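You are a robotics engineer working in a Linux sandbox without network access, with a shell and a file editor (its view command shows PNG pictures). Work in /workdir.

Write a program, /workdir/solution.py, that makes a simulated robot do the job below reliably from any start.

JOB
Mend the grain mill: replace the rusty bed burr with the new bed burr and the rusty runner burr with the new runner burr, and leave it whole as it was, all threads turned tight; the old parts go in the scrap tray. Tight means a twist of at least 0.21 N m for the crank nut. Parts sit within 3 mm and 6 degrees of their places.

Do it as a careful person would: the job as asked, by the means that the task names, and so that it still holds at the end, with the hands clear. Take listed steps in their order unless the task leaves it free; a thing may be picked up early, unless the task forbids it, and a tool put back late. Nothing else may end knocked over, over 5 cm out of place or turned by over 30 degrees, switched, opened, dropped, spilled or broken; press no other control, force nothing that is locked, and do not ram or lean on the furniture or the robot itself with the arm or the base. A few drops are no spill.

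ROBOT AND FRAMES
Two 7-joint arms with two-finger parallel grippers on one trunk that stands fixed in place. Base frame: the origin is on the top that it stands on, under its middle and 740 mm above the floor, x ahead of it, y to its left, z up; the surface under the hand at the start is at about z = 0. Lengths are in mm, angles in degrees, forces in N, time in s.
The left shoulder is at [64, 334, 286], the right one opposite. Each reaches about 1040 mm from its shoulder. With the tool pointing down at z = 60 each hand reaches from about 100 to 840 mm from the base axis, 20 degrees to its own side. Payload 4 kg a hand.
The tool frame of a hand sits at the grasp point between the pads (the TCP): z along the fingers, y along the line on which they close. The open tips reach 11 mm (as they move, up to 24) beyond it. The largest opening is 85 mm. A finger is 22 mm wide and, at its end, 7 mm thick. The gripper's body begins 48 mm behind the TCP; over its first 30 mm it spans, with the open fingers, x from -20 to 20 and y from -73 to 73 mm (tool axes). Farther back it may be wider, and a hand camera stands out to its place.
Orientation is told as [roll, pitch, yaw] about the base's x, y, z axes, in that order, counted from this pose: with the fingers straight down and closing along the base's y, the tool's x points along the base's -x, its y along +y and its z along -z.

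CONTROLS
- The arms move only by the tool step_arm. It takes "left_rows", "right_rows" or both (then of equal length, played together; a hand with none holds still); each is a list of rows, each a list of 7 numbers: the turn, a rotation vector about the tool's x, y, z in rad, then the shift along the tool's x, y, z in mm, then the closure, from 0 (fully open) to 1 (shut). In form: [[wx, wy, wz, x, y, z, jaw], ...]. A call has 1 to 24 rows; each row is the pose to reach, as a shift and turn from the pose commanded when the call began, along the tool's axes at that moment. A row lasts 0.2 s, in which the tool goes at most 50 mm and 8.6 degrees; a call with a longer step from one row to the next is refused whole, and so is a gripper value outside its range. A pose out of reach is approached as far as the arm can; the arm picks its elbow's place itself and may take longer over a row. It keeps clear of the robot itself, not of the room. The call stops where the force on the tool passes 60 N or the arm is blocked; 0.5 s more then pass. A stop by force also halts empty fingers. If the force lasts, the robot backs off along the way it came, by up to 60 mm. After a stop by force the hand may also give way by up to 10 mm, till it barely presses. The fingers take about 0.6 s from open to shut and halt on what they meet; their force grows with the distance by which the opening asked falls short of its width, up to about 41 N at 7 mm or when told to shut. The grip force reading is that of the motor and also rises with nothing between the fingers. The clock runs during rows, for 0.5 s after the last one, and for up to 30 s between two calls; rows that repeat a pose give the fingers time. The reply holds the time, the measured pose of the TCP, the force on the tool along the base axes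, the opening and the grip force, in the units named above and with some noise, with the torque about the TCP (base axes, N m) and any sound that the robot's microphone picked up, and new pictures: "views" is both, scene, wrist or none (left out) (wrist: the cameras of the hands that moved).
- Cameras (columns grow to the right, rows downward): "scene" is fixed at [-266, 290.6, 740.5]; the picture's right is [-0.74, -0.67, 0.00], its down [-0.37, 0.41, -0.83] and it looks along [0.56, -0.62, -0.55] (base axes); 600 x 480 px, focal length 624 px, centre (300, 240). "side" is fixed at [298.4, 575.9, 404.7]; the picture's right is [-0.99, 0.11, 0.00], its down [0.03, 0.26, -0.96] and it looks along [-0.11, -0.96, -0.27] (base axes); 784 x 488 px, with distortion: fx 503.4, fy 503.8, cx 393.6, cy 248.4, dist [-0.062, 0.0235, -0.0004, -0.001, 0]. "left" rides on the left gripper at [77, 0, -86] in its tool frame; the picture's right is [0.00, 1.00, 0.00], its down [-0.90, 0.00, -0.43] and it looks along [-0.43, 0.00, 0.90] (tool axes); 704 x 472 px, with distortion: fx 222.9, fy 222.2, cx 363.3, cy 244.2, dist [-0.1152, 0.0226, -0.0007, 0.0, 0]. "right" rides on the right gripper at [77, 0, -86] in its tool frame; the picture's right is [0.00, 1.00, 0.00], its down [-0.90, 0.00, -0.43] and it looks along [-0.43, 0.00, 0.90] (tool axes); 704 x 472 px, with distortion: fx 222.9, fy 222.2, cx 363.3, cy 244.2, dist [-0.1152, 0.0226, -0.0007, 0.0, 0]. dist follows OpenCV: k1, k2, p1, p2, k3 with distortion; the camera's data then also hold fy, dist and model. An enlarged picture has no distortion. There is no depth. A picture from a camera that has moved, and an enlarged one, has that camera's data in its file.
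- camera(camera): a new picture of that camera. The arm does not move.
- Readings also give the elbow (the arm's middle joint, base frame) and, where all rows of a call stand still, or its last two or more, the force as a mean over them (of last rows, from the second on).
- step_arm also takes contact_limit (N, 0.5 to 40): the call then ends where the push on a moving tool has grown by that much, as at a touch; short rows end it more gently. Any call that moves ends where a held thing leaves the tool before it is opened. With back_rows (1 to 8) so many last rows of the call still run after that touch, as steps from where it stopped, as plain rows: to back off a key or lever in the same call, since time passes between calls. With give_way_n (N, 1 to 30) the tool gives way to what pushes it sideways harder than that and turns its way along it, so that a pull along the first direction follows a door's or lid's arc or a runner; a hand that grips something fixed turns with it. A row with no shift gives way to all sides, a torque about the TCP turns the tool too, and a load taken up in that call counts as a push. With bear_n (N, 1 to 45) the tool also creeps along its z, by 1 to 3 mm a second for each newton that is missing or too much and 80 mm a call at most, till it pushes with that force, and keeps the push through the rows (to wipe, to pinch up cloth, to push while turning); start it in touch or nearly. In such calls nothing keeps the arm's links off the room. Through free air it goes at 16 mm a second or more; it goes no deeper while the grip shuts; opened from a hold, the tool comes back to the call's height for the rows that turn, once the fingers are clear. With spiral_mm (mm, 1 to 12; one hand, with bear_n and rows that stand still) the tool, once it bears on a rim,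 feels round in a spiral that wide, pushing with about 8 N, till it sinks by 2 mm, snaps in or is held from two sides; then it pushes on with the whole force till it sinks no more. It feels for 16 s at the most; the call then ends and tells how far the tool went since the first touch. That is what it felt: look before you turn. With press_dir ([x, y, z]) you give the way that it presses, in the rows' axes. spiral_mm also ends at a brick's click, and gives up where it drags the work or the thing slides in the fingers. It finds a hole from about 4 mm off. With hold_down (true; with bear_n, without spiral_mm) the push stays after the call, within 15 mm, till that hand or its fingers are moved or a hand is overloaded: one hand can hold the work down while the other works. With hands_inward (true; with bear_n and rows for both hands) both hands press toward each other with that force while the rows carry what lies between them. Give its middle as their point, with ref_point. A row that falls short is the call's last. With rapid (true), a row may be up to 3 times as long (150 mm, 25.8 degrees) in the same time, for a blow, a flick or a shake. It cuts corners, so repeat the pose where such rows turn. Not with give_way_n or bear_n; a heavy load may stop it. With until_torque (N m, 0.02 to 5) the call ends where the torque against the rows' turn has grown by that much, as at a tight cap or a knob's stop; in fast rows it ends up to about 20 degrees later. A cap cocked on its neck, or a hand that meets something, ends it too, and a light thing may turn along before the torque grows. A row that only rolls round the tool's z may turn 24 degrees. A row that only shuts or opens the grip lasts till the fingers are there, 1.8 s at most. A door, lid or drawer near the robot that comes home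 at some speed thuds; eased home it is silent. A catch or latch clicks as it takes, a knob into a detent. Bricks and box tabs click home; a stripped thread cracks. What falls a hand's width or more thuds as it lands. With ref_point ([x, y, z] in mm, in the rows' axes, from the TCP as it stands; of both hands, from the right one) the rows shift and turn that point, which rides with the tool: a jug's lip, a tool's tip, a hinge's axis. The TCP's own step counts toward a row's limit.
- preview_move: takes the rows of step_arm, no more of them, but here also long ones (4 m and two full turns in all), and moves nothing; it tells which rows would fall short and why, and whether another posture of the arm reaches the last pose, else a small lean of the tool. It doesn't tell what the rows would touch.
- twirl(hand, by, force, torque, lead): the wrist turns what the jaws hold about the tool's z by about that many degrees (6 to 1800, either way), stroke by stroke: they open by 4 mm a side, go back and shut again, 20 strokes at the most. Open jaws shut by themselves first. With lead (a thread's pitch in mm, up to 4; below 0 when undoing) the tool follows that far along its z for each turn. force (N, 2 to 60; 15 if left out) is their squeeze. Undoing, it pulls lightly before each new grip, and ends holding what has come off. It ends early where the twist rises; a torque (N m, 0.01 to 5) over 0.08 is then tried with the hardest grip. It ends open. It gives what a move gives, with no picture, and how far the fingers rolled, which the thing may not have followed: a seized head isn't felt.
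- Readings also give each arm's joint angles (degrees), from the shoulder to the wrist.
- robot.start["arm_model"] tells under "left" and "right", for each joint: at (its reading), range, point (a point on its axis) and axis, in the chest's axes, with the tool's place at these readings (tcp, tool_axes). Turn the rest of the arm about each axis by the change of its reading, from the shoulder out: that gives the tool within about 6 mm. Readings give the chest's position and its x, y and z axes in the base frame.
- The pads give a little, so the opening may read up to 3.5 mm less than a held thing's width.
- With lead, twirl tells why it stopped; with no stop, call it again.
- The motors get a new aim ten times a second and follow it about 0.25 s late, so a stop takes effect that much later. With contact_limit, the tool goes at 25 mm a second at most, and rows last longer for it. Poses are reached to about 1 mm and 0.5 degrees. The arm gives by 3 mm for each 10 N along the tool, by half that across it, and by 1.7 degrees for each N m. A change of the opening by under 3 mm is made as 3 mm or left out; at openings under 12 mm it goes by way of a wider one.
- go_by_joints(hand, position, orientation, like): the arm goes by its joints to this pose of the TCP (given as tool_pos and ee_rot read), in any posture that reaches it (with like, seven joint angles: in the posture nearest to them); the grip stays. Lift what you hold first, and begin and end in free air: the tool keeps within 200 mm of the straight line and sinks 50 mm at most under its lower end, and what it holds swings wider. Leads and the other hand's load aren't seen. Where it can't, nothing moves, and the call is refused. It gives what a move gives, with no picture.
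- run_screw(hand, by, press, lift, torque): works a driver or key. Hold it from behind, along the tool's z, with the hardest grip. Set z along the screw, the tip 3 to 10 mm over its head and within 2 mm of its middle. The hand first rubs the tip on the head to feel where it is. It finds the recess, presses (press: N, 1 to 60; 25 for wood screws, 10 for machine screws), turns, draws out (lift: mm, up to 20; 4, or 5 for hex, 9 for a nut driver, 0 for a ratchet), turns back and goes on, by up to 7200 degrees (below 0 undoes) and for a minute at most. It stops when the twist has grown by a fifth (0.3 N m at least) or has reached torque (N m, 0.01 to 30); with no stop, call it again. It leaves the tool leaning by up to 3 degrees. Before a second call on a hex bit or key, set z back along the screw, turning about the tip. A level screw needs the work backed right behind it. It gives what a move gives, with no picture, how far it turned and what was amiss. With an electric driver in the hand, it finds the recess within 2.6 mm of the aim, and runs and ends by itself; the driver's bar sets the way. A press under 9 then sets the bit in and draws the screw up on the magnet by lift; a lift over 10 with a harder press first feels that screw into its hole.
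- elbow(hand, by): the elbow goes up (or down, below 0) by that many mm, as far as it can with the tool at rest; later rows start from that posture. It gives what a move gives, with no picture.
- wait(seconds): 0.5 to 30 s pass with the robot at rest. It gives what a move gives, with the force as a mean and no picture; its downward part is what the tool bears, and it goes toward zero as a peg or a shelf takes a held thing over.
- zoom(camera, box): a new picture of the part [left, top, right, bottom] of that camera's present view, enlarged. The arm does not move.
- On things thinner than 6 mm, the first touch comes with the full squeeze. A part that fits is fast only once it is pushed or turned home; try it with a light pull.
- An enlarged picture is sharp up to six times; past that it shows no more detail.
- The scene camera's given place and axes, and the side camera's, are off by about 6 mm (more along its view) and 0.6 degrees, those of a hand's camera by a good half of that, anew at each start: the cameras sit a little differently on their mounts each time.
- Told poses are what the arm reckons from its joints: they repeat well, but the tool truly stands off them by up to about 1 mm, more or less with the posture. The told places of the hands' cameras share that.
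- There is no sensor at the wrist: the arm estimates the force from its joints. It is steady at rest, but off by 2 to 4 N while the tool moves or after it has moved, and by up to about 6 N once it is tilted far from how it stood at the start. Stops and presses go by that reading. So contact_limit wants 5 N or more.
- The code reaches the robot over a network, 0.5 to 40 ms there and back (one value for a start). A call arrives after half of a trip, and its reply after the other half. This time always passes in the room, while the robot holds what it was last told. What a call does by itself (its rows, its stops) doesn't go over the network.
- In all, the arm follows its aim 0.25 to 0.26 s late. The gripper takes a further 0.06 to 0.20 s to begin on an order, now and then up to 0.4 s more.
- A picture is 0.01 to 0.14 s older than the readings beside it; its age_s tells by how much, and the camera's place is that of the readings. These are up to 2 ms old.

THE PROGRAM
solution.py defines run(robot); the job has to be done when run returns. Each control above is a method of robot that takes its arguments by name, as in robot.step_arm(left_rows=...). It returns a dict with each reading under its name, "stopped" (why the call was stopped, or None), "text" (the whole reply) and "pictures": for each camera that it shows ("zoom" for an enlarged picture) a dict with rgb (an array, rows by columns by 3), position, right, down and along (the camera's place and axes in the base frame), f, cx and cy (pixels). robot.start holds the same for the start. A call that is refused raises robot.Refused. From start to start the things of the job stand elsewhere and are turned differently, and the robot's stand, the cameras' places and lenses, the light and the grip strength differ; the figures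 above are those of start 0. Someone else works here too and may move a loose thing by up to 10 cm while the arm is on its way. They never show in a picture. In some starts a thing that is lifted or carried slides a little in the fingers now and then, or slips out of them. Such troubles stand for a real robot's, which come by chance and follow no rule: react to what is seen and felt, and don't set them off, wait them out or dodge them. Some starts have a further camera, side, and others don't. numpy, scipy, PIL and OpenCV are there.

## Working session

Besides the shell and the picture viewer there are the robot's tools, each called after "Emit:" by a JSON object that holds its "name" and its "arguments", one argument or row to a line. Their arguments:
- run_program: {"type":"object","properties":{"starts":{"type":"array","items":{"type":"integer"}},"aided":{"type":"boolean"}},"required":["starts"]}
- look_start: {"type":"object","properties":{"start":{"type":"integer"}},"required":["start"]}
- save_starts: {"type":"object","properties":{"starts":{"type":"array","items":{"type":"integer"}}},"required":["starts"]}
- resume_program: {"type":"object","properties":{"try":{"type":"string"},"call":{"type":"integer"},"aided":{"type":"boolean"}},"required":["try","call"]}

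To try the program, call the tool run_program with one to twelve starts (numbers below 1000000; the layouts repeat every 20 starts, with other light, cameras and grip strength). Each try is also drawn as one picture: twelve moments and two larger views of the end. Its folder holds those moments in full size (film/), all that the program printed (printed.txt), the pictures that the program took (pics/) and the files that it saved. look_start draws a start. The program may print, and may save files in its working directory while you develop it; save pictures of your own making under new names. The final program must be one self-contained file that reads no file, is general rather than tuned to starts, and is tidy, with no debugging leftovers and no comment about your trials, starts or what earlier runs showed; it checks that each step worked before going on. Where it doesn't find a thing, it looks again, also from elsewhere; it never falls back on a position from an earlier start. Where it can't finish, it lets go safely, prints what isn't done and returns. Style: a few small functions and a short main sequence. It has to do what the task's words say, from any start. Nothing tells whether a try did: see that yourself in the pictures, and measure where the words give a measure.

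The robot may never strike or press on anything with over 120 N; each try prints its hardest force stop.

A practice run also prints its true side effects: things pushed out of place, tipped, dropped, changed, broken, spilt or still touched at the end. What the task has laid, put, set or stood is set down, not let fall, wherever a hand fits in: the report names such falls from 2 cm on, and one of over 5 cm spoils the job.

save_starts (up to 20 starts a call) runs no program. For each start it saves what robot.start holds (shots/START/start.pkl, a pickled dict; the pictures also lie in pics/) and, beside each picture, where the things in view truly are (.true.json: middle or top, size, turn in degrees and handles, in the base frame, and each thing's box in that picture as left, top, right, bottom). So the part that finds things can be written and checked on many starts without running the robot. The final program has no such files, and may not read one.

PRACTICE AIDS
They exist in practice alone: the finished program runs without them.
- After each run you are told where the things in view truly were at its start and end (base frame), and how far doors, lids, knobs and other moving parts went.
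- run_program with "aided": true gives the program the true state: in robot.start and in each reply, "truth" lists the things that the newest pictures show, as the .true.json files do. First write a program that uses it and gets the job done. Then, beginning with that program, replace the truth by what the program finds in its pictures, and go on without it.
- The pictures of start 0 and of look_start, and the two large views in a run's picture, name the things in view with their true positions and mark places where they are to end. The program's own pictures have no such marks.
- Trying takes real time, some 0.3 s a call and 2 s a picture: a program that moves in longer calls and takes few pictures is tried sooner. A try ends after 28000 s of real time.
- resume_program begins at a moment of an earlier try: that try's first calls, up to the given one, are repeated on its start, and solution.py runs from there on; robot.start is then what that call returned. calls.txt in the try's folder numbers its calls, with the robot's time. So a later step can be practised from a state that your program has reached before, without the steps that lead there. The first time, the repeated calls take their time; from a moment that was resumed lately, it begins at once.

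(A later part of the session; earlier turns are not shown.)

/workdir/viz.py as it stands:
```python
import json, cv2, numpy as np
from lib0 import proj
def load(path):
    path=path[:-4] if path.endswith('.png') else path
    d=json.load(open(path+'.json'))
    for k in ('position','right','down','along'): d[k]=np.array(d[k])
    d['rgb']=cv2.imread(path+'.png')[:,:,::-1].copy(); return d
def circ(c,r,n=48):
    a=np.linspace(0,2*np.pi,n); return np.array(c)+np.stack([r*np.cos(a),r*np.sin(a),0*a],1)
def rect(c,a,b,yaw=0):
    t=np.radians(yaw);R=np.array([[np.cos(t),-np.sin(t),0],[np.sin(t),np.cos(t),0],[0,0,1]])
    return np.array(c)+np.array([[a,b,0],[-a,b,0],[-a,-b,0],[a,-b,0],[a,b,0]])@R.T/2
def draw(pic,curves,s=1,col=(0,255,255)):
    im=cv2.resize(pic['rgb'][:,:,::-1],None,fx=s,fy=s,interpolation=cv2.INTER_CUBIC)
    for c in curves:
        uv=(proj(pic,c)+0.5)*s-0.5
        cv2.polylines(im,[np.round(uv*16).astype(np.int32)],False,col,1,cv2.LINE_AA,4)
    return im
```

```bash
cd /workdir && cat src/g_handle.py src/h_job.py
```

```text
# ---------------------------------------------------------------- finding and taking a part

GOOD_FIT = 0.3


def sight(arm, part, guess, span, turn=None):
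    """Fit a part's outline to a close picture: its score and pose."""
    view = arm.zoom(apply(guess, part.outline[:, :3]), span + 4)
    if view is None:
        return 0.0, guess
    score, found = fit(view, part.outline, guess, span, min(part.period / 2, 45 if turn is None else turn))
    LOG("sight", part.name, "%.2f" % score, P(found), TRUE(part))  # DEV
    OVER(view, part.outline, found, part.name + " %.2f" % score, guess, arm)  # DEV
    return score, found


def hover(bench, arm, where):
    """Hold the camera over a place."""
    ahead = bearing(where[:3, 3] - arm.shoulder)
    tools = np.array([tool_pose(where[:3, 3] * [1, 1, 0] - back * unit(ahead + turn) + z * UP, ahead + turn, tilt)
                      for z in (250, 320, 400) for back, tilt in ((40, 0), (120, 20), (-60, 0), (220, 35))
                      for turn in (0, -45, 45, -90, 90)])
    room = np.minimum(clearance(tools, hand_balls(85), bench.obstacles()), arm.reach(tools))
    travel(bench, arm, tools[np.minimum(room, 20).argmax()])


def search(bench, arm, part):
    """Look for a part where it was, then all over the table."""
    last = bench.mill if part.pose is None else part.pose
    for lookout in (None, last, *[arm.from_polar(arm.sign * a, r, z) for a, r, z in LOOKOUTS]):
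        if lookout is not None:
            hover(bench, arm, lookout)
        view, allowed = arm.look(), ~around(bench.mill, 70)
        for other in bench.parts:
            if other is not part and other.pose is not None:
                allowed &= ~around(other.pose, 20)
        for _ in range(2):
            score, guess = match([view], part.marks, range(0, 360, 10) if part is bench.crank else (yaw_of(last),), allowed)
            LOG("search", part.name, "%.2f" % score, P(guess))  # DEV
            if score < 0.5:
                break
            score, found = sight(arm, part, guess, 12)
            if score > GOOD_FIT:
                part.pose = found
                return
            allowed &= ~around(guess, 40)
    raise Failed(f"the {part.name} was not found")


def plan_grip(bench, arm, part, handle, tilts, goals):
    """The best grip by which a part can be taken and left at one of the goals, or None."""
    grips = handle.grips(tilts)
    taking = bench.comfort(arm, part, handle.width, part.pose @ grips, part.pose)
    grips, taking = grips[taking > 5], taking[taking > 5]
    if not len(grips) or not len(goals):
        return None
    leaving = np.array([bench.comfort(arm, part, handle.width, goal @ grips, goal) for goal in goals])
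    best = leaving.max(0)
    for k in [k for k in np.argsort(-np.minimum(taking, best) - 0.2 * (taking + best)) if best[k] > 5][:10]:
        tool, end = part.pose @ grips[k], goals[leaving[:, k].argmax()] @ grips[k]
        LOG("plan", part.name, arm.side, "take %.1f leave %.1f" % (taking[k], best[k]), np.round(arm.polar(tool)), np.round(arm.polar(end)))  # DEV
        if arm.can_follow(shifted(tool, 170 * UP), tool, shifted(tool, 170 * UP), shifted(end, 110 * UP), end):
            return grips[k]
    return None


def clasp(arm, part, width):
    """Shut the fingers on a part; tells whether it is held."""
    arm.grip(width - 10)
    if abs(arm.read("grip_width") - width + 1) > 3.5:
        return False
    arm.part, arm.width, arm.hold = part, width, np.linalg.inv(arm.tool) @ part.pose
    return True


def close_on(arm, part, width, grip):
    """Come down round a part and grip it; tells whether it is held."""
    tool = part.pose @ grip
    if not arm.move(tool, stride=5, contact_limit=8):
        arm.settle(tool)
        if clasp(arm, part, width):
            arm.hold[1, 3] = np.linalg.inv(grip)[1, 3]
            return True
        arm.grip(width + 16)
    arm.rise(part.height + 20)
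    return False


def lift_clear(bench, arm):
    """Raise the held part off the spindle or the table."""
    where = arm.tool @ arm.hold
    rise = (TIP_Z + 10 if bench.on_spindle(where) else 30) - where[2, 3]
    if rise > 3 and arm.rise(rise):
        raise Failed(f"the {arm.part.name} is stuck")


def take(bench, arm, part, handle, tilts, goals):
    """Pick a part up so that it can be left at one of goals(); tells whether the arm can."""
    for _ in range(6):
        if part.pose is None:
            search(bench, arm, part)
        grip = plan_grip(bench, arm, part, handle, tilts, goals())
        if grip is None:
            return False
        known, seated = part.pose, bench.on_spindle(part.pose)
        above = pose((max(TIP_Z + 20 - known[2, 3] - handle.tip_z, 30) if seated else 80) * UP)
        arm.opening = handle.width + 16
        travel(bench, arm, above @ known @ grip)
        score, found = sight(arm, part, known, *((3, 8) if seated else (12,)))
        if score > GOOD_FIT:
            part.pose = shifted(found, known[:3, 3] - found[:3, 3]) if seated else found
        elif not seated:
            search(bench, arm, part)
            continue
        if gap(known, part.pose) < 8 and abs(wrap(yaw_of(known) - yaw_of(part.pose))) < 10:
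            arm.move(above @ part.pose @ grip)
            if close_on(arm, part, handle.width, grip):
                lift_clear(bench, arm)
                return True
    raise Failed(f"the {part.name} could not be gripped")


def let_go(arm, rise):
    part, arm.part = arm.part, None
    part.pose = arm.tool @ arm.hold
    arm.grip(arm.width + 16)
    arm.rise(rise)


# ---------------------------------------------------------------- laying a part down

def free_places(bench, arm, part):
    """Poses for a part on a bare spot near the mill, where this arm can leave it and the left can take it again."""
    room = (cv2.distanceTransform(bench.bare.astype(np.uint8), cv2.DIST_L2, 5) * CELL)[::12, ::12].ravel()
    spots = np.dstack([GRID_X, GRID_Y, 0 * GRID_X])[::12, ::12].reshape(-1, 3)
    room = np.min([room, beside(spots, bench.obstacles(part)).min(1), beside(spots, placed(np.eye(4), TRUNK_SOLIDS)).min(1) - 50], 0)
    middle, size = (41, 56) if part is bench.crank else (0, part.radius)
    worth = np.minimum(room - size, 40) / 2 - np.linalg.norm(spots - bench.mill[:3, 3], axis=1) / 16
    for hand in {arm, bench.left}:
        worth -= np.maximum(abs(np.hypot(*(spots - hand.shoulder).T[:2]) - 500) - 190, 0) / 4
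    near = [k for k in np.argsort(-worth) if room[k] > size + 10][:90]
    if not near:
        raise Failed(f"there is no room for the {part.name}")
    handle, tilts = part.handles[0], part.tilts[-1:] if arm is bench.left else (0, 20)
    grips = replace(handle, headings=range(0, 360, 20)).grips(tilts)
    tools = np.vstack([pose(spots[k]) @ grips for k in near])
    ease = [np.sort(bench.comfort(hand, part, handle.width, tools).reshape(len(near), -1))[:, -5:].mean(1)
            for hand in {arm, bench.left}]
    spot = spots[near[np.argmax(worth[near] + 1.5 * np.min(ease, 0))]]
    goals = [pose(spot - middle * unit(yaw), yaw) for yaw in range(0, 360, 20)]
    again = np.array([bench.comfort(bench.left, part, handle.width, goal @ handle.grips(tilts)).max() for goal in goals])
    return [goal for goal, score in zip(goals, again) if score > again.max() - 10]


def tray_places(bench, part):
    """Poses in the tray: its far end for the tall runner, any free spot for the bed."""
    if bench.tray is None:
        raise Failed("the scrap tray was not found")
    away = np.sign((bench.tray[:3, 3] - bench.left.shoulder) @ bench.tray[:3, 0])
    along = (32, 55) if part is bench.old_runner else (-55, -40, -20, 40, 55)
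    spots = apply(bench.tray, np.array([[away * u, v, 4] for u in along for v in (0, -16, 16)]))
    spots = spots[beside(spots, bench.obstacles(part)).min(1) > part.radius + 9]
    return [pose(spot, yaw) for spot in spots for yaw in range(0, 360, 30)]


def best_goal(bench, arm, goals):
    """The goal at which the arm can best leave what it holds."""
    grip = np.linalg.inv(arm.hold)
    scores = np.array([bench.comfort(arm, arm.part, arm.width, (goal @ grip)[None], goal)[0] for goal in goals])
    for k in np.argsort(-scores)[:12]:
        if scores[k] > 22 or scores[k] > 2 and arm.can_follow(shifted(goals[k] @ grip, 130 * UP), goals[k] @ grip):
            return goals[k]
    raise Failed(f"the {arm.part.name} cannot be brought to its place")


def stand_off(bench, arm, goal, z):
    """Hold the part at a height, just short of its goal where there is room, so that the camera sees both."""
    tool = shifted(goal, (z - goal[2, 3]) * UP) @ np.linalg.inv(arm.hold)
    tools = np.array([shifted(tool, -(arm.part.radius + 14) * k * unit(tool_angles(tool)[0])) for k in (1, 0.7, 0.4, 0)])
    room = np.minimum(clearance(tools, hand_balls(arm.width), bench.obstacles(arm.part)), 4 * arm.reach(tools))
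    travel(bench, arm, tools[np.minimum(room, 20).argmax()])


def lower(bench, arm, goal):
    """Set the held part down on what is under it."""
    part, tool = arm.part, goal @ np.linalg.inv(arm.hold)
    travel(bench, arm, shifted(tool, 30 * UP))
    sight(arm, part, arm.tool @ arm.hold, 4, 4)  # DEV
    arm.move(shifted(tool, -6 * UP), stride=5, contact_limit=6)
    LOG("set down at", P(arm.tool @ arm.hold))  # DEV
    let_go(arm, 70)
    score, part.pose = sight(arm, part, goal, 10, 10)
    if score < GOOD_FIT:
        raise Lost(f"the {part.name} is not where it was put")


def lay_aside(bench, arm):
    """Stand the held part on a free place of the table."""
    for _ in range(4):
        goal = best_goal(bench, arm, free_places(bench, arm, arm.part))
        stand_off(bench, arm, goal, 110)
        spot = apply(goal, circle(arm.part.radius * 0.7, 0)[None, :, :3])
        wood = arm.look().shows("wood", spot).mean()
        LOG("spot wood %.2f" % wood)  # DEV
        if wood > 0.4:
            return lower(bench, arm, goal)
        bench.bare &= ~around(goal, 40)
    raise Failed(f"there is no room for the {arm.part.name}")


def lay_in_tray(bench, arm):
    stand_off(bench, arm, best_goal(bench, arm, tray_places(bench, arm.part)), 130)
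    yaws = yaw_of(bench.tray) + np.arange(-30, 31, 5)
    score, tray = match([arm.look()], TRAY_MARKS, yaws, around(bench.tray, 140))
    LOG("tray again %.2f" % score, P(tray))  # DEV
    if score > 0.7 and gap(tray, bench.tray) > 30:
        bench.tray = tray
    lower(bench, arm, best_goal(bench, arm, tray_places(bench, arm.part)))


# ---------------------------------------------------------------- putting a part on the spindle

def seats(bench, part):
    """Where a part may go; the crank has to suit the runner's square as it stands."""
    if part is bench.crank:
        return [bench.seat(part) @ pose([0, 0, 0], wrap(yaw_of(bench.new_runner.pose) - part.yaw, 90))]
    step = 10 if part is bench.nut else part.period or 360
    return [bench.seat(part) @ pose([0, 0, 0], yaw) for yaw in range(0, 360, step)]


def aim(bench, arm, goal):
    """Measure the held part against the spindle's tip: the tool pose that puts it at its goal."""
    part = arm.part
    stand_off(bench, arm, goal, TIP_Z + 10)
    score, found = sight(arm, part, arm.tool @ arm.hold, 6, 6)
    if score > GOOD_FIT:
        arm.hold = np.linalg.inv(arm.tool) @ found
    tip = pose(bench.mill[:3, 3] + TIP_Z * UP)
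    view = arm.zoom(tip[None, :3, 3], 14)
    score, tip = fit(view, TIP, tip, 2.5)
    LOG("tip %.2f" % score, np.round(tip[:2, 3] - bench.mill[:2, 3], 2))  # DEV
    if score > 0.4:
        goal = shifted(goal, (tip[:3, 3] - goal[:3, 3]) * [1, 1, 0])
    return goal @ np.linalg.inv(arm.hold)


def press_down(arm, force, rows=None, **options):
    down = (-UP @ arm.tool[:3, :3]).tolist()
    arm.step(rows or arm.rows([arm.tool] * 5), bear_n=force, press_dir=down, **options)


def swung(arm, yaw):
    """The tool pose that turns the held part about its own axis."""
    middle = (arm.tool @ arm.hold)[:3, 3]
    return pose(middle, yaw) @ pose(-middle) @ arm.tool


def slide_on(bench, arm, tool):
    """Lower the held part along the spindle to this tool pose; tells whether it got there."""
    def short():
        return arm.tool[2, 3] - tool[2, 3]
    above = shifted(tool, short() * UP)
    arm.move(above, stride=20)
    arm.settle(above)
    for _ in range(4):
        arm.move(shifted(arm.tool, -(short() + 4) * UP), stride=5, contact_limit=8)
        LOG("short %.1f" % short())  # DEV
        sight(arm, arm.part, arm.tool @ arm.hold, 3, 3)  # DEV
        if short() < 1.5:
            return True
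        before = short()
        press_down(arm, 10, spiral_mm=2.5)
        LOG("after spiral short %.1f" % short())  # DEV
        if short() > before - 2 and arm.part.period:
            press_down(arm, 8, arm.rows([swung(arm, yaw) for yaw in (1.5, 3, 4.5, 3, 0, -1.5, -3, -4.5, -3, 0)]))
            LOG("after wiggle short %.1f" % short())  # DEV
        if short() < 1.5:
            return True
        if short() > before - 2:
            return False
    return False


def put_on(bench, arm, rest=0.0):
    """Put the held part on the spindle, down to rest above its seat."""
    for _ in range(3):
        goal = best_goal(bench, arm, seats(bench, arm.part))
        if slide_on(bench, arm, shifted(aim(bench, arm, goal), rest * UP)):
            return
        lift_clear(bench, arm)
    raise Failed(f"the {arm.part.name} does not go on")


def square_up(arm):
    """Turn the seated part that is still held to how it was."""
    score, found = sight(arm, arm.part, arm.tool @ arm.hold, 3, 8)
    off = wrap(arm.part.yaw + 1 - yaw_of(found), arm.part.period)
    if score > GOOD_FIT and abs(off) > 1.5:
        arm.move(swung(arm, off), stride=5)
# ---------------------------------------------------------------- the crank nut

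PITCH = 1.25
THREAD = 7.5        # how far the nut rises till it is off
STROKE = 200.0


def nut_rise(bench):
    return bench.nut.pose[2, 3] - bench.nut.seat_z


def nut_grip(bench, turn):
    """The grip on the nut with the hand turned from straight ahead."""
    heading = bearing(bench.mill[:3, 3] - bench.left.shoulder) + turn - yaw_of(bench.nut.pose)
    return replace(bench.nut.handles[0], headings=[heading]).grips([0])[0]


def roll(arm, angle, rise, **options):
    """Roll the hand clockwise about its own axis."""
    count = int(abs(angle) / 24) + 1
    jaw = 1 - arm.opening / 85
    return arm.step([[0, 0, np.radians(angle) * k / count, 0, 0, -rise * k / count, jaw] for k in range(1, count + 1)], **options)


def stroke(bench, angle, **options):
    """Take the nut anew and turn it along its thread, clockwise by angle; tells whether it was stopped."""
    arm, nut, turn = bench.left, bench.nut, np.sign(angle) * STROKE / 2
    width, grip = nut.handles[0].width, nut_grip(bench, turn)
    if arm.part:
        arm.part = None
        arm.grip(width + 10)
        roll(arm, arm.polar(arm.tool)[3] - turn, (nut.pose @ grip)[2, 3] - arm.tool[2, 3])
        arm.settle(nut.pose @ grip)
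        held = clasp(arm, nut, width)
    else:
        arm.opening = width + 16
        travel(bench, arm, shifted(nut.pose @ grip, 35 * UP))
        held = close_on(arm, nut, width, grip)
    if not held:
        raise Lost("the crank nut is not on the spindle")
    rise = nut_rise(bench)
    stopped = roll(arm, angle, max(-PITCH * angle / 360, -rise), **options)
    rise = np.clip(rise - PITCH * (turn - arm.polar(arm.tool)[3]) / 360, 0, THREAD)
    nut.pose = shifted(bench.seat(nut), rise * UP)
    LOG("rise %.2f" % rise)  # DEV
    return stopped


def comes_free(arm):
    """Try the held nut with a light pull."""
    tool, before = arm.tool, arm.read("contact_force")[2]
    arm.move(shifted(tool, 4 * UP), shifted(tool, 4 * UP))
    LOG("pull %.1f" % (arm.read("contact_force")[2] - before))  # DEV
    if arm.read("contact_force")[2] - before > -5:
        return True
    arm.move(tool)
    return False


def unscrew(bench, nut):
    if not bench.on_spindle(nut.pose):
        return
    for _ in range(24):
        stroke(bench, -STROKE)
        if nut_rise(bench) > THREAD - 0.01 and comes_free(bench.left):
            return lift_clear(bench, bench.left)
    raise Failed("the crank nut does not come off")


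def is_tight(bench):
    """Turn the held nut on till the fingers slide round it, then measure the twist that it bears."""
    arm = bench.left
    stroke(bench, 45)
    arm.part, arm.opening = None, 45.0
    arm.call("twirl", hand=arm.side, by=90, force=60, torque=0.27, lead=PITCH)
    tight = "torque asked" in (arm.reading["stopped"] or "")
    arm.rise(40)
    return tight


def screw_on(bench):
    for _ in range(24):
        near = nut_rise(bench) < 1.5
        stopped = stroke(bench, STROKE, **({"until_torque": 0.35} if near else {}))
        if (stopped or nut_rise(bench) == 0) and is_tight(bench):
            bench.nut.pose = bench.seat(bench.nut)
            return
    raise Failed("the crank nut does not get tight")


# ---------------------------------------------------------------- the steps of the job

ANY_TILT = (0, 14, 27, -14, -28, 42)


def recover(bench, part):
    """After a slip, find out where the part has come to rest."""
    arm = bench.left if bench.right.parked else bench.right
    arm.grip(arm.width + 16)
    part.pose = arm.tool
    EXTRAS(bench, arm, part)  # DEV
    last, part.pose = part.pose, bench.seat(part)
    hover(bench, arm, bench.mill)
    if sight(arm, part, part.pose, 3)[0] < 0.35:
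        part.pose = pose(last[:3, 3] * [1, 1, 0])
        search(bench, arm, part)


def fetch(bench, part):
    """Bring a part, with either hand and any grip, to where the left hand can take it as it must."""
    for (arm, other), handle in product(((bench.left, bench.right), (bench.right, bench.left)), part.handles):
        park(bench, other)
        if take(bench, arm, part, handle, ANY_TILT, lambda: free_places(bench, arm, part)):
            return lay_aside(bench, arm)
    raise Failed(f"the {part.name} is out of reach")


def pick_up(bench, part, goals):
    """Get a part into the left hand so that it can be left at one of goals()."""
    for _ in range(4):
        park(bench, bench.right)
        if bench.left.part is part or take(bench, bench.left, part, part.handles[0], part.tilts, goals):
            return
        fetch(bench, part)
    raise Failed(f"the {part.name} cannot be taken as it must")


def take_off(bench, part):
    if bench.left.part is part or bench.on_spindle(part.pose):
        pick_up(bench, part, lambda: free_places(bench, bench.left, part))
        lay_aside(bench, bench.left)


def scrap(bench, part):
    pick_up(bench, part, lambda: tray_places(bench, part))
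    lay_in_tray(bench, bench.left)


def mount(bench, part):
    arm = bench.left
    pick_up(bench, part, lambda: seats(bench, part))
    put_on(bench, arm, THREAD if part is bench.nut else 0)
    if part is bench.nut:
        part.pose = shifted(bench.seat(part), THREAD * UP)
        return screw_on(bench)
    if part is bench.crank:
        square_up(arm)
    let_go(arm, TIP_Z + 20 - part.seat_z - part.handles[0].tip_z)
    seat = pose(bench.seat(part)[:3, 3], yaw_of(part.pose))
    score, found = sight(arm, part, seat, 3, 8)
    part.pose = pose(seat[:3, 3], yaw_of(found))
    if score < GOOD_FIT:
        raise Lost(f"the {part.name} is not on its seat")


def persist(bench, action, part):
    """Do a step, starting it anew after a mishap."""
    for _ in range(6):
        try:
            return action(bench, part)
        except Lost as slip:
            print(slip)
            LOG("LOST", slip)  # DEV
            recover(bench, part)
    raise Failed(f"the {part.name} keeps getting lost")


def give_up(bench):
    """Put down whatever is held and draw the hands back."""
    for arm in (bench.left, bench.right):
        try:
            if arm.part and bench.on_spindle(arm.tool @ arm.hold) and (arm.tool @ arm.hold)[2, 3] < TIP_Z:
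                let_go(arm, 100)
            elif arm.part:
                lay_aside(bench, arm)
        except (Failed, arm.robot.Refused) as trouble:
            print(trouble)


def run(robot):
    bench = Bench(Arm(robot, "left"), Arm(robot, "right"))
    steps = [(unscrew, bench.nut), (take_off, bench.nut), (take_off, bench.crank), (take_off, bench.hopper),
             (scrap, bench.old_runner), (scrap, bench.old_bed),
             (mount, bench.new_bed), (mount, bench.new_runner),
             (mount, bench.hopper), (mount, bench.crank), (mount, bench.nut)]
    try:
        survey(bench)
        while steps:
            STAGE(bench, *steps[0])  # DEV
            persist(bench, *steps[0])
            steps.pop(0)
        hover(bench, bench.left, bench.mill)
        EXTRA(bench.left)  # DEV
        print("the mill is mended")
    except (Failed, TimeoutError, robot.Refused) as trouble:
        print(f"{trouble}; not done:", ", ".join(f"{action.__name__} {part.name}" for action, part in steps))
        EXTRA(bench.left)  # DEV
        give_up(bench)
    print("t", bench.left.reading["t"])  # DEV
```

```bash
cd /workdir && ls runs && grep -n "=====\|LOST\|plan\|preview\|other\|discs\|tray\|leaflet" runs/012_start106/log.txt | cut -c1-260 | head -80; cat runs/012_start106/printed.txt
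```

```text
002_start0
003_start0
004_start0
005_start0
006_start0
006_start11
006_start13
006_start7
007_start0
007_start1
007_start14
007_start16
007_start19
007_start2
007_start3
007_start4
007_start5
007_start6
007_start8
007_start9
008_start10
008_start12
008_start15
008_start7
009_start6
010_start6
011_start10
012_start102
012_start103
012_start104
012_start105
012_start106
012_start107
012_start108
012_start109
012_start111
012_start112
012_start113
012_start117
10:preview 2 every row is in reach
14:preview 2 every row is in reach
23:tray 0.96 (185.0 -370.0 0.0 y90.0 l0.0)
24:leaflet 0.84 (325.0 -30.0 0.0 y3.0 l0.0)
25:discs 1.00 0.96 (42.5 -205.0 0.0 y0.0 l0.0) (235.0 -192.5 0.0 y0.0 l0.0)
32:other [268. 208.   0.   0.  11.  60.   0.]
33:other [291. 401.   0.   0.  46. 110.   0.]
34:other [ 26. 426.   0.   0.  46. 110.   0.]
35:===== unscrew crank nut after call 24 t 59.0
96:===== take_off crank nut after call 71 t 173.7
111:===== take_off crank after call 80 t 184.7
112:plan crank left take 29.1 leave 28.8 [-79. 418. 188. -20.   0.   0.] [ -5. 374.  26.  75.   0.   0.]
113:preview 14 every row is in reach
137:===== take_off hopper after call 97 t 215.9
138:plan hopper left take 29.4 leave 27.7 [-79. 418. 159.  30.   0.   0.] [-10. 294.  78. -10.   0.   0.]
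139:preview 15 every row is in reach
163:===== scrap rusty runner burr after call 114 t 245.3
164:plan rusty runner burr left take 28.0 leave 27.0 [-79. 411. 158.  10.  20.   0.] [-80. 737.  58. -20.  20.  -0.]
165:preview 14 left hand would fall short: row 12, 13, 14 (row 12: the arm would meet the other arm; short by 35.0 mm and 3.0 degrees; another posture of the arm reaches the last pose)
166:plan rusty runner burr left take 27.8 leave 27.0 [-79. 412. 158. -20.  20.   0.] [-80. 737.  58. -20.  20.   0.]
167:preview 14 left hand would fall short: row 12, 13, 14 (row 12: the arm would meet the other arm; short by 16.0 mm and 0.0 degrees; another posture of the arm reaches the last pose)
168:plan rusty runner burr left take 27.8 leave 27.0 [-79. 411. 158. -10.  20.   0.] [-80. 736.  58. -10.  20.   0.]
169:preview 14 left hand would fall short: row 12, 13, 14 (row 12: the arm would meet the other arm; short by 34.0 mm and 0.0 degrees; another posture of the arm reaches the last pose)
170:plan rusty runner burr left take 27.6 leave 27.0 [-78. 414. 158. -51.  20.  -0.] [-80. 737.  58. -20.  20.   0.]
171:preview 14 left hand would fall short: row 13, 14 (row 13: the arm would meet the other arm; short by 88.0 mm and 7.0 degrees; another posture of the arm reaches the last pose)
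172:plan rusty runner burr left take 27.6 leave 27.0 [-79. 413. 158. -40.  20.   0.] [-80. 736.  58. -10.  20.   0.]
173:preview 14 left hand would fall short: row 12, 13, 14 (row 12: the arm would meet the other arm; short by 18.0 mm and 1.0 degrees; another posture of the arm reaches the last pose)
174:plan rusty runner burr left take 27.6 leave 27.0 [-79. 412. 158.  20.  20.   0.] [-80. 736.  58. -10.  20.  -0.]
175:preview 14 left hand would fall short: row 12, 13, 14 (row 12: the arm would meet the other arm; short by 54.0 mm and 5.0 degrees; another posture of the arm reaches the last pose)
176:plan rusty runner burr left take 26.3 leave 26.2 [-78. 409. 157. -41.  38.  -0.] [-80. 754.  57. -10.  38.   0.]
177:preview 14 left hand would fall short: row 12, 13, 14 (row 12: the arm would meet the other arm; short by 15.0 mm and 1.0 degrees; another posture of the arm reaches the last pose)
178:plan rusty runner burr left take 27.9 leave 24.8 [-79. 411. 158.   0.  20.   0.] [-80. 737.  58. -30.  20.   0.]
179:preview 14 left hand would fall short: row 12, 13, 14 (row 12: the arm would meet the other arm; short by 14.0 mm and 1.0 degrees; another posture of the arm reaches the last pose)
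180:plan rusty runner burr left take 27.7 leave 24.8 [-79. 412. 158. -30.  20.   0.] [-80. 737.  58. -30.  20.   0.]
181:preview 14 left hand would fall short: row 13, 14 (row 13: the arm would meet the other arm; short by 81.0 mm and 0.0 degrees; another posture of the arm reaches the last pose)
182:plan rusty runner burr left take 27.7 leave 24.8 [-78. 414. 158. -61.  20.   0.] [-80. 737.  58. -30.  20.  -0.]
183:preview 14 every row is in reach
194:tray again 0.60 (177.5 -372.5 0.0 y90.0 l0.0)
205:===== scrap rusty bed burr after call 138 t 278.8
206:plan rusty bed burr left take 18.6 leave 13.4 [-79. 413. 116. -41.  27.  -0.] [-79. 666.  28. -11.  27.  -0.]
207:preview 12 every row is in reach
218:preview 5 every row is in reach
221:tray again 0.60 (182.5 -405.0 0.0 y90.0 l0.0)
222:preview 3 every row is in reach
223:preview 1 every row is in reach
234:===== mount new bed burr after call 158 t 316.8
235:plan new bed burr left take 11.9 leave 16.9 [-92. 534.  23. -73.  14.   0.] [-101.  509.   23.  -69.   14.    0.]
236:preview 9 left hand would fall short: row 1, 2, 3, 4, 5, 6, 7, 8, 9 (row 1: the arm would meet the robot's body; short by 71.0 mm and 25.0 degrees; another posture of the arm reaches the last pose)
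237:plan new bed burr left take 8.5 leave 17.5 [-92. 534.  23. -63.  14.  -0.] [-101.  509.   23.  -79.   14.   -0.]
238:preview 9 left hand would fall short: row 1, 2, 3, 4, 5, 6, 7, 8, 9 (row 1: the arm would meet the robot's body; short by 71.0 mm and 22.0 degrees; another posture of the arm reaches the last pose)
239:plan new bed burr left take 6.6 leave 16.2 [-92. 534.  23. 107. -14.   0.] [-101.  510.   23.   91.  -14.    0.]
240:preview 10 left hand would fall short: row 1, 2, 3, 4, 5, 6, 7, 8, 9, 10 (row 1: the arm would meet the robot's body; short by 54.0 mm and 28.0 degrees; another posture of the arm reaches the last pose)
241:preview 15 left hand would fall short: row 2 (row 2: the arm would meet the other arm; short by 61.0 mm and 0.0 degrees; another posture of the arm reaches the last pose)
242:preview 16 left hand would fall short: row 1, 2 (row 1: the arm would meet the other arm; short by 22.0 mm and 0.0 degrees; another posture of the arm reaches the last pose)
243:preview 14 every row is in reach
248:EXTRA #169 [('mill leaflet', [426.0, -17.0, 133.0], -88.0, 0), ('new bed burr', [43.0, -205.0, 6.0], -35.0, 0), ('new runner burr', [234.0, -192.0, 34.0], -39.0, 0), ('crank nut', [229.0, 70.0, 8.0], -128.0, 0), ('mill crank', [440.0, 339.0, 20.0], 81.0, 0
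the new bed burr is out of reach; not done: mount new bed burr, mount new runner burr, mount hopper, mount crank, mount crank nut
t 331.6
```

```bash
cd /workdir && grep -n "=====\|LOST\|plan\|preview\|other\|discs\|tray\|leaflet" runs/012_start108/log.txt | cut -c1-260 | tail -50; cat runs/012_start108/printed.txt; cat t_mock.py | head -120
```

```text
26:discs 0.99 0.93 (72.5 140.0 0.0 y0.0 l0.0) (265.0 112.5 0.0 y0.0 l0.0)
33:other [272. 252.   0.   0.  20.  85.   0.]
34:other [ 19. 428.   0.   0.  54. 110.   0.]
35:other [302. 441.   0.   0.  56. 110.   0.]
36:===== unscrew crank nut after call 24 t 71.4
97:===== take_off crank nut after call 71 t 180.2
112:===== take_off crank after call 80 t 192.7
113:plan crank left take 28.7 leave 28.4 [-77. 369. 188.  -2.   0.   0.] [ -8. 322.  26.  58.   0.   0.]
114:preview 14 every row is in reach
136:===== take_off hopper after call 95 t 218.6
137:plan hopper left take 28.9 leave 28.8 [-77. 369. 159.  68.   0.   0.] [-78. 512.  78.  -2.   0.   0.]
138:preview 13 every row is in reach
160:===== scrap rusty runner burr after call 110 t 246.2
161:plan rusty runner burr left take 27.2 leave 27.2 [-77. 364. 158. -32.  20.   0.] [-79. 688.  58. -31.  20.   0.]
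162:preview 11 every row is in reach
173:tray again 0.59 (180.0 -322.5 0.0 y95.0 l0.0)
184:===== scrap rusty bed burr after call 125 t 274.5
185:plan rusty bed burr left take 18.4 leave 6.5 [-77. 366. 116. -53.  27.   0.] [-76. 625.  28. -84.  27.  -0.]
186:preview 11 every row is in reach
196:preview 5 every row is in reach
199:tray again 0.71 (182.5 -325.0 0.0 y90.0 l0.0)
200:preview 3 every row is in reach
211:===== mount new bed burr after call 143 t 307.7
212:plan new bed burr left take 19.4 leave 28.0 [-85. 192.  24.  59. -28.   0.] [-20. 475.  24.  60. -28.   0.]
213:preview 16 left hand would fall short: row 14, 15, 16 (row 14: joint 6, 7 at its end (1 is at the shoulder); short by 18.0 mm and 63.0 degrees; another posture of the arm reaches the last pose)
214:plan new bed burr left take 11.3 leave 28.1 [-85. 191.  24.  69. -28.   0.] [-20. 474.  24.  70. -28.   0.]
215:preview 17 left hand would fall short: row 14, 15, 16, 17 (row 14: joint 6, 7 at its end (1 is at the shoulder); short by 13.0 mm and 46.0 degrees; another posture of the arm reaches the last pose)
216:plan new bed burr left take 8.2 leave 28.1 [-85. 193.  24.  49. -28.   0.] [-20. 474.  24.  70. -28.   0.]
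217:preview 16 left hand would fall short: row 13, 14, 15, 16 (row 13: joint 6, 7 at its end (1 is at the shoulder); short by 14.0 mm and 52.0 degrees; another posture of the arm reaches the last pose)
221:plan new bed burr right take 28.0 leave 27.9 [ 89. 472.  21. -35.   0.   0.] [ 50. 639.  21.  70.   0.   0.]
222:preview 22 right hand would fall short: row 19, 20, 21, 22 (row 19: the arm would meet the robot's body; short by 40.0 mm and 137.0 degrees; another posture of the arm reaches the last pose)
223:plan new bed burr right take 28.0 leave 27.9 [ 89. 472.  21.  45.   0.   0.] [ 50. 639.  21.  70.   0.   0.]
224:preview 22 right hand would fall short: row 11, 12, 13, 14, 15, 16, 17, 18, 19, 20, 21, 22 (row 11: joint 6, 7 at its end (1 is at the shoulder); short by 27.0 mm and 78.0 degrees; another posture of the arm reaches the last pose)
225:plan new bed burr right take 27.9 leave 27.9 [ 89. 472.  21.  25.   0.   0.] [ 50. 639.  21.  70.   0.   0.]
226:preview 22 right hand would fall short: row 12, 13, 14, 15, 16, 17, 18, 19, 20, 21, 22 (row 12: the arm would meet the robot's body; short by 38.0 mm and 116.0 degrees; another posture of the arm reaches the last pose)
227:plan new bed burr right take 27.8 leave 27.9 [ 89. 472.  21. -15.   0.   0.] [ 50. 639.  21.  70.   0.   0.]
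228:preview 22 right hand would fall short: row 18, 19, 20, 21, 22 (row 18: the arm would meet the robot's body; short by 41.0 mm and 150.0 degrees; another posture of the arm reaches the last pose)
229:plan new bed burr right take 28.3 leave 27.7 [ 89. 472.  21. -25.   0.   0.] [ 50. 639.  21.  60.   0.   0.]
230:preview 22 right hand would fall short: row 19, 20, 21, 22 (row 19: the arm would meet the robot's body; short by 39.0 mm and 135.0 degrees; another posture of the arm reaches the last pose)
231:plan new bed burr right take 28.3 leave 27.7 [ 89. 472.  21.  35.   0.   0.] [ 50. 639.  21.  60.   0.   0.]
232:preview 22 right hand would fall short: row 11, 12, 13, 14, 15, 16, 17, 18, 19, 20, 21, 22 (row 11: joint 6, 7 at its end (1 is at the shoulder); short by 29.0 mm and 87.0 degrees; another posture of the arm reaches the last pose)
233:plan new bed burr right take 27.7 leave 27.9 [ 89. 472.  21. -55.   0.   0.] [ 50. 639.  21.  70.   0.   0.]
234:preview 22 right hand would fall short: row 20, 21, 22 (row 20: joint 7 at its end (1 is at the shoulder); short by 34.0 mm and 107.0 degrees; another posture of the arm reaches the last pose)
235:plan new bed burr right take 28.0 leave 27.7 [ 89. 472.  21. -45.   0.   0.] [ 50. 639.  21.  60.   0.   0.]
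236:preview 22 right hand would fall short: row 20, 21, 22 (row 20: joint 7 at its end (1 is at the shoulder); short by 35.0 mm and 111.0 degrees; another posture of the arm reaches the last pose)
237:plan new bed burr right take 27.8 leave 27.7 [ 89. 472.  21.  55.   0.   0.] [ 50. 639.  21.  60.   0.   0.]
238:preview 22 right hand would fall short: row 10, 11, 12, 13, 14, 15, 16, 17, 18, 19, 20, 21, 22 (row 10: joint 6, 7 at its end (1 is at the shoulder); short by 24.0 mm and 74.0 degrees; another posture of the arm reaches the last pose)
239:plan new bed burr right take 27.6 leave 27.9 [ 89. 472.  21.  65.   0.   0.] [ 50. 639.  21.  70.   0.   0.]
240:preview 22 right hand would fall short: row 10, 11, 12, 13, 14, 15, 16, 17, 18, 19, 20, 21, 22 (row 10: joint 6, 7 at its end (1 is at the shoulder); short by 22.0 mm and 67.0 degrees; another posture of the arm reaches the last pose)
241:EXTRA #160 [('mill leaflet', [425.0, -139.0, 133.0], -88.0, 0), ('new bed burr', [69.0, 142.0, 6.0], 174.0, 0), ('new runner burr', [262.0, 114.0, 34.0], 20.0, 0), ('crank nut', [381.0, 189.0, 8.0], -94.0, 0), ('mill crank', [411.0, 308.0, 20.0], 38.0, 0),
the new bed burr is out of reach; not done: mount new bed burr, mount new runner burr, mount hopper, mount crank, mount crank nut
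t 322.0
import sys,os,pickle,glob,time
sys.path.insert(0,'/workdir')
from stats import truth
from viz import load
TR={s:truth(s) for s in range(20)}; ST={s:pickle.load(open(f'shots/{s}/start.pkl','rb')) for s in range(20)}
src=open('solution.py').read(); os.makedirs('tmp/mock',exist_ok=True); os.chdir('tmp/mock')
exec(src)
LOGCALL=lambda *a:None; OVER=lambda *a:None; EXTRA=lambda *a:None; SAVE=lambda *a:None; STAGE=lambda b,a,p:LOG('=====',a.__name__,p.name)
class Mock:
    class Refused(Exception): pass
    def __init__(s,k):
        s.start=dict(ST[k]); s.state={x:tool_pose(s.start[x+'_tool_pos'],180) for x in('left','right')}; s.t=0; s.w={'left':85,'right':85}; s.bench=None; s.calls=0; s.minroom=99; s.maxz=0
    def reply(s,stopped=None):
        r=dict(t=s.t,stopped=stopped,text='')
        for x,T in s.state.items():
            h,t,ro=tool_angles(T); r.update({x+'_tool_pos':T[:3,3].copy(),x+'_ee_rot':[ro,t,h-180],x+'_grip_width':s.w[x],x+'_joint angles':[0]*7,x+'_contact_force':[0,0,0],x+'_wrist_torque':[0,0,.5 if s.w[x]<30 else 0]})
        return r
    def go_by_joints(s,hand,position,orientation,like): s.state[hand]=tool_pose(position,orientation[2]+180); s.t+=4; return s.reply()
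    def twirl(s,**k): return s.reply('torque asked')
    def preview_move(s,**k):
        rows=np.array(list(k.values())[0]); R=Rotation.from_rotvec(np.vstack([[0,0,0],rows[:,:3]]))
        if np.degrees((R[:-1].inv()*R[1:]).magnitude()).sum()>720 or np.linalg.norm(np.diff(np.vstack([[0,0,0],rows[:,3:6]]),axis=0),axis=1).sum()>4000: print('preview too long')
        return dict(text='every row is in reach')
    def step_arm(s,**k):
        x='left' if 'left_rows' in k else 'right'; rows=k[x+'_rows']; assert 1<=len(rows)<=24; B=s.state[x]; prev=B; s.calls+=1; arm=getattr(s.bench,x)
        for r in rows:
            D=np.eye(4); D[:3,:3]=Rotation.from_rotvec(r[:3]).as_matrix(); D[:3,3]=r[3:6]; T=B@D; d=np.linalg.inv(prev)@T
            rv=np.degrees(Rotation.from_matrix(d[:3,:3]).as_rotvec()); L=np.linalg.norm(d[:3,3])
            assert L<=50 and (np.linalg.norm(rv)<=8.6 or (np.hypot(*rv[:2])<.1 and abs(rv[2])<=24.001)),(rv,L)
            s.t+=max(.2,L/25 if 'contact_limit' in k else 0,abs(rv[2])/70); prev=T; w=85*(1-r[6])
            if w<s.w[x]-1 or w>s.w[x]: 
                s.w[x]=w
                for p in s.bench.parts:
                    for h in p.handles:
                        if abs(h.width-10-w)<.1: s.w[x]=h.width-1
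            if arm.part and 'contact_limit' in k:
                W=T@arm.hold; floor=arm.part.seat_z+(7.5 if arm.part is s.bench.nut else 0) if s.bench.on_spindle(W) else 0
                if W[2,3]<floor: s.state[x]=shifted(T,(floor-W[2,3])*UP); s.t+=.5; return s.reply('force')
            if arm.reach(T[None])[0]<-2 and s.t>10: LOG('REACH',arm.reach(T[None]),np.round(arm.polar(T))); s.minroom=min(s.minroom,arm.reach(T[None])[0])
        s.state[x]=prev; s.t+=.5; return s.reply()
class V:
    def shows(s,*a): return np.ones(3)
Arm.look=lambda s:V(); Arm.zoom=lambda *a:None
sight=lambda arm,part,guess,span,turn=None:(1,guess)
fit=lambda v,o,g,*a:(1,g)
match=lambda *a,**k:(0,np.eye(4))
def survey(b):
    r=b.left.robot; r.bench=b; T=TR[K]; M=np.array(T['mill hopper']['centre'])*[1,1,0]
    b.right.unfold(*PARKING['right']); b.right.parked=True; b.left.unfold(*LOOKOUTS[0])
    b.mill=pose(M); b.tray=pose(M+[40,-290,0],90); L=T.get('mill leaflet',dict(centre=[500,-100,0],yaw=-90))
    b.others=placed(pose(np.array(L['centre'])*[1,1,0],L['yaw']+90)@pose([-97,0,0]),LEAFLET_SOLIDS)+[(*(M[:2]+[130,280]),0,0,25,60,0),(*(M[:2]+[130,460]),0,0,60,110,0)]
    for p in b.parts:
        p.yaw=-90; p.pose=b.seat(p)
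        if p.name in T and 'new' in p.name: p.pose=pose(np.array(T[p.name]['centre'])*[1,1,0],T[p.name]['yaw'])
    b.bare=(GRID_X<650)&(GRID_X>-60)&(abs(GRID_Y)<600)
for K in [int(a) for a in sys.argv[1:]] or range(20):
    _LOG=open(f'log{K}.txt','w'); t=time.time(); r=Mock(K); print(K,end=' '); run(r); _LOG.close()
    pl=[l.split() for l in open(f'log{K}.txt') if l.startswith('plan')]
    print('    calls',r.calls,'reach',round(r.minroom),'%.0fs'%(time.time()-t),' '.join('%s%s:%d/%d'%(w[1][0]+w[2][0],'R' if 'right' in w else '',float(w[w.index('take')+1]),float(w[w.index('leave')+1])) for w in pl), 'travel',min(float(l.split()[2]) for l in open(f'log{K}.txt') if l.startswith('travel')))
```

```bash
cd /workdir && sed -n 206,250p runs/012_start106/log.txt | cut -c1-330; echo; sed -n 200,222p runs/012_start108/log.txt | cut -c1-330
```

```text
plan rusty bed burr left take 18.6 leave 13.4 [-79. 413. 116. -41.  27.  -0.] [-79. 666.  28. -11.  27.  -0.]
preview 12 every row is in reach
travel room 20 via [340, 340]
  #140 [1490] t288.2 l step_ 22  p [234.0, -61.9, 277.4] r [0.0, 26.9, 72.6] F [-0.4, -1.6, -0.2] Tz -0.18 w 74.1 gf 0.1 q [49, 8, 0, 110, -29, 50, 74]  
  #141 [1495] t289.5 l step_ 3  p [142.0, -74.6, 232.4] r [0.3, 27.2, 60.5] F [0.4, -0.5, 0.2] Tz -0.05 w 74.1 gf 0.0 q [54, 10, -7, 117, -33, 42, 80]  
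sight rusty bed burr 0.68 (138.5 -79.6 92.0 y0.1 l0.0) TRUE (140.0 -80.0 92.0 y-90 l0)
      pic #142 mount [0.43, 2.41, 1.37]
  #143 [1513] t292.9 l step_ 1  p [142.1, -74.7, 231.6] r [-0.4, 27.0, 60.2] F [0.1, -1.1, 0.5] Tz 0.05 w 74.1 gf 0.1 q [54, 10, -8, 118, -32, 41, 80]  
  #144 [1531] t297.8 l step_ 22 contact_limit=8 p [142.2, -74.7, 125.5] r [0.2, 26.8, 60.0] F [0.4, -1.1, 0.4] Tz -0.03 w 74.1 gf 0.2 q [48, 24, -16, 126, -46, 21, 99]  
  #145 [1535] t298.8 l step_ 2 contact_limit=8 p [142.2, -73.9, 115.6] r [0.0, 27.2, 60.2] F [0.7, -2.1, 0.1] Tz 0.21 w 74.1 gf 0.1 q [46, 26, -19, 127, -49, 18, 102]  
  #146 [1541] t300.1 l step_ 2  p [142.3, -73.8, 115.6] r [-0.1, 27.2, 60.2] F [0.9, -2.4, 0.0] Tz 0.16 w 58.1 gf 39.5 q [46, 26, -19, 127, -49, 18, 102]  
  #147 [1549] t301.8 l step_ 6  p [142.6, -73.6, 222.7] r [0.0, 27.1, 60.2] F [-0.6, -0.9, -1.3] Tz 0.13 w 58.1 gf 39.6 q [51, 11, -11, 118, -33, 39, 81]  
preview 5 every row is in reach
travel room 20 via [273]
  #149 [1565] t305.0 l step_ 12  p [184.4, -281.2, 153.8] r [0.0, 27.6, 90.0] F [0.4, -0.7, -1.8] Tz 0.05 w 58.1 gf 39.9 q [77, 35, 4, 94, -22, 25, 33]  
tray again 0.60 (182.5 -405.0 0.0 y90.0 l0.0)
preview 3 every row is in reach
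preview 1 every row is in reach
travel room 16 via []
  #153 [1588] t308.9 l step_ 4  p [184.8, -322.7, 57.3] r [0.0, 27.0, 90.2] F [-0.6, -2.3, -1.6] Tz 0.27 w 58.1 gf 39.7 q [77, 48, 2, 89, -26, 17, 37]  
sight rusty bed burr 0.48 (183.9 -329.4 33.7 y30.7 l0.2) TRUE (185.0 -329.0 34.0 y-60 l0)
      pic #154 mount [-0.84, 2.3, 1.37]
  #155 [1619] t314.3 l step_ 8 contact_limit=6 p [185.7, -322.9, 27.9] r [-0.1, 27.2, 90.2] F [0.6, -1.7, -0.6] Tz 0.01 w 58.1 gf 39.7 q [76, 51, 0, 89, -26, 13, 38] stopped in row 8 (left hand): the force on the tool changed by as much as was asked; the c 
set down at (185.8 -329.8 4.3 y30.1 l0.0)
  #156 [1625] t315.4 l step_ 2  p [185.7, -323.0, 28.0] r [-0.2, 27.2, 90.2] F [0.5, -1.8, 0.9] Tz 0.03 w 74.1 gf 0.1 q [76, 51, 0, 89, -26, 13, 38]  
  #157 [1630] t316.8 l step_ 4  p [184.8, -322.5, 98.3] r [-0.2, 27.2, 90.2] F [0.8, -1.0, 0.2] Tz -0.08 w 74.1 gf 0.1 q [79, 44, 4, 88, -24, 22, 34]  
sight rusty bed burr 0.67 (184.7 -330.1 4.0 y29.7 l0.0) TRUE (186.0 -330.0 4.0 y-60 l0)
      pic #158 mount [-0.84, 2.3, 1.36]
===== mount new bed burr after call 158 t 316.8
plan new bed burr left take 11.9 leave 16.9 [-92. 534.  23. -73.  14.   0.] [-101.  509.   23.  -69.   14.    0.]
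preview 9 left hand would fall short: row 1, 2, 3, 4, 5, 6, 7, 8, 9 (row 1: the arm would meet the robot's body; short by 71.0 mm and 25.0 degrees; another posture of the arm reaches the last pose)
plan new bed burr left take 8.5 leave 17.5 [-92. 534.  23. -63.  14.  -0.] [-101.  509.   23.  -79.   14.   -0.]
preview 9 left hand would fall short: row 1, 2, 3, 4, 5, 6, 7, 8, 9 (row 1: the arm would meet the robot's body; short by 71.0 mm and 22.0 degrees; another posture of the arm reaches the last pose)
plan new bed burr left take 6.6 leave 16.2 [-92. 534.  23. 107. -14.   0.] [-101.  510.   23.   91.  -14.    0.]
preview 10 left hand would fall short: row 1, 2, 3, 4, 5, 6, 7, 8, 9, 10 (row 1: the arm would meet the robot's body; short by 54.0 mm and 28.0 degrees; another posture of the arm reaches the last pose)
preview 15 left hand would fall short: row 2 (row 2: the arm would meet the other arm; short by 61.0 mm and 0.0 degrees; another posture of the arm reaches the last pose)
preview 16 left hand would fall short: row 1, 2 (row 1: the arm would meet the other arm; short by 22.0 mm and 0.0 degrees; another posture of the arm reaches the last pose)
preview 14 every row is in reach
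travel room 12 via [118, 340, 340, 470]
  #165 [1677] t326.2 l step_ 22  p [392.7, 46.1, 353.2] r [0.1, 0.1, 139.5] F [-0.3, 0.0, 0.4] Tz 0.11 w 74.1 gf 0.0 q [59, 17, 28, 78, -8, 85, 8]  
  #166 [1692] t330.7 l step_ 20  p [273.3, 542.7, 451.8] r [-0.3, 0.3, -135.2] F [-0.7, -0.1, -0.1] Tz 0.08 w 74.1 gf 0.1 q [21, -5, 59, 82, 5, 99, -6]  
  #167 [1695] t331.6 l elbow 0  p [273.4, 542.4, 451.8] r [-0.3, 0.4, -135.3] F [-0.1, -0.8, -0.2] Tz 0.08 w 74.1 gf 0.0 q [21, -6, 59, 82, 5, 99, -6]  left hand out of reach, approached as far as the arm can: row 1
EXTRA #169 [('mill leaflet', [426.0, -17.0, 133.0], -88.0, 0), ('new bed burr', [43.0, -205.0, 6.0], -35.0, 0), ('new runner burr', [234.0, -192.0, 34.0], -39.0, 0), ('crank nut', [229.0, 70.0, 8.0], -128.0, 0), ('mill crank', [440.0, 339.0, 20.0], 81.0, 0), ('mill hopper', [351.0, 280.0, 39.0], -61.0, 0), ('rusty runner burr', 

preview 3 every row is in reach
travel room 20 via [78]
  #138 [1440] t299.7 l step_ 5  p [206.1, -278.0, 58.6] r [0.4, 27.1, 20.7] F [1.2, 3.0, -0.9] Tz 0.19 w 57.6 gf 40.4 q [51, 62, -28, 62, -2, 60, 94]  
sight rusty bed burr 0.56 (200.3 -280.9 34.9 y-30.0 l0.2) TRUE (200.0 -280.0 35.0 y-120 l0)
      pic #139 mount [-0.09, -0.14, -2.09]
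  #140 [1472] t305.2 l step_ 8 contact_limit=6 p [207.4, -278.7, 27.9] r [0.4, 27.1, 20.1] F [3.2, 1.2, -0.6] Tz -0.05 w 57.6 gf 40.4 q [51, 65, -27, 62, -3, 58, 97] stopped in row 8 (left hand): the force on the tool changed by as much as was asked; the c 
set down at (201.5 -280.7 4.2 y-30.3 l0.2)
  #141 [1478] t306.4 l step_ 2  p [207.4, -278.7, 27.9] r [0.3, 27.1, 20.1] F [3.0, 1.0, -0.3] Tz -0.06 w 74.0 gf 0.1 q [51, 65, -27, 62, -3, 58, 97]  
  #142 [1483] t307.7 l step_ 4  p [207.0, -277.5, 98.4] r [0.3, 27.1, 20.1] F [0.1, 0.4, -1.2] Tz -0.06 w 74.0 gf 0.0 q [51, 59, -28, 61, -3, 64, 94]  
sight rusty bed burr 0.70 (201.9 -281.3 4.0 y-30.3 l0.0) TRUE (201.0 -281.0 4.0 y-120 l0)
      pic #143 mount [-0.09, -0.15, -2.09]
===== mount new bed burr after call 143 t 307.7
plan new bed burr left take 19.4 leave 28.0 [-85. 192.  24.  59. -28.   0.] [-20. 475.  24.  60. -28.   0.]
preview 16 left hand would fall short: row 14, 15, 16 (row 14: joint 6, 7 at its end (1 is at the shoulder); short by 18.0 mm and 63.0 degrees; another posture of the arm reaches the last pose)
plan new bed burr left take 11.3 leave 28.1 [-85. 191.  24.  69. -28.   0.] [-20. 474.  24.  70. -28.   0.]
preview 17 left hand would fall short: row 14, 15, 16, 17 (row 14: joint 6, 7 at its end (1 is at the shoulder); short by 13.0 mm and 46.0 degrees; another posture of the arm reaches the last pose)
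plan new bed burr left take 8.2 leave 28.1 [-85. 193.  24.  49. -28.   0.] [-20. 474.  24.  70. -28.   0.]
preview 16 left hand would fall short: row 13, 14, 15, 16 (row 13: joint 6, 7 at its end (1 is at the shoulder); short by 14.0 mm and 52.0 degrees; another posture of the arm reaches the last pose)
travel room 20 via [238, 500]
  #147 [1528] t316.6 l step_ 22  p [505.6, 189.4, 363.4] r [0.1, 13.8, 119.6] F [1.7, 1.3, 1.4] Tz -0.03 w 74.0 gf 0.1 q [7, 14, -3, 81, -10, 75, 51]  
  #148 [1546] t322.0 l step_ 21  p [272.0, 542.5, 449.3] r [0.1, -0.2, -134.7] F [3.2, 0.9, 0.2] Tz 0.02 w 74.0 gf 0.1 q [-19, -2, 25, 82, 0, 99, 0]  
plan new bed burr right take 28.0 leave 27.9 [ 89. 472.  21. -35.   0.   0.] [ 50. 639.  21.  70.   0.   0.]
preview 22 right hand would fall short: row 19, 20, 21, 22 (row 19: the arm would meet the robot's body; short by 40.0 mm and 137.0 degrees; another posture of the arm reaches the last pose)
```

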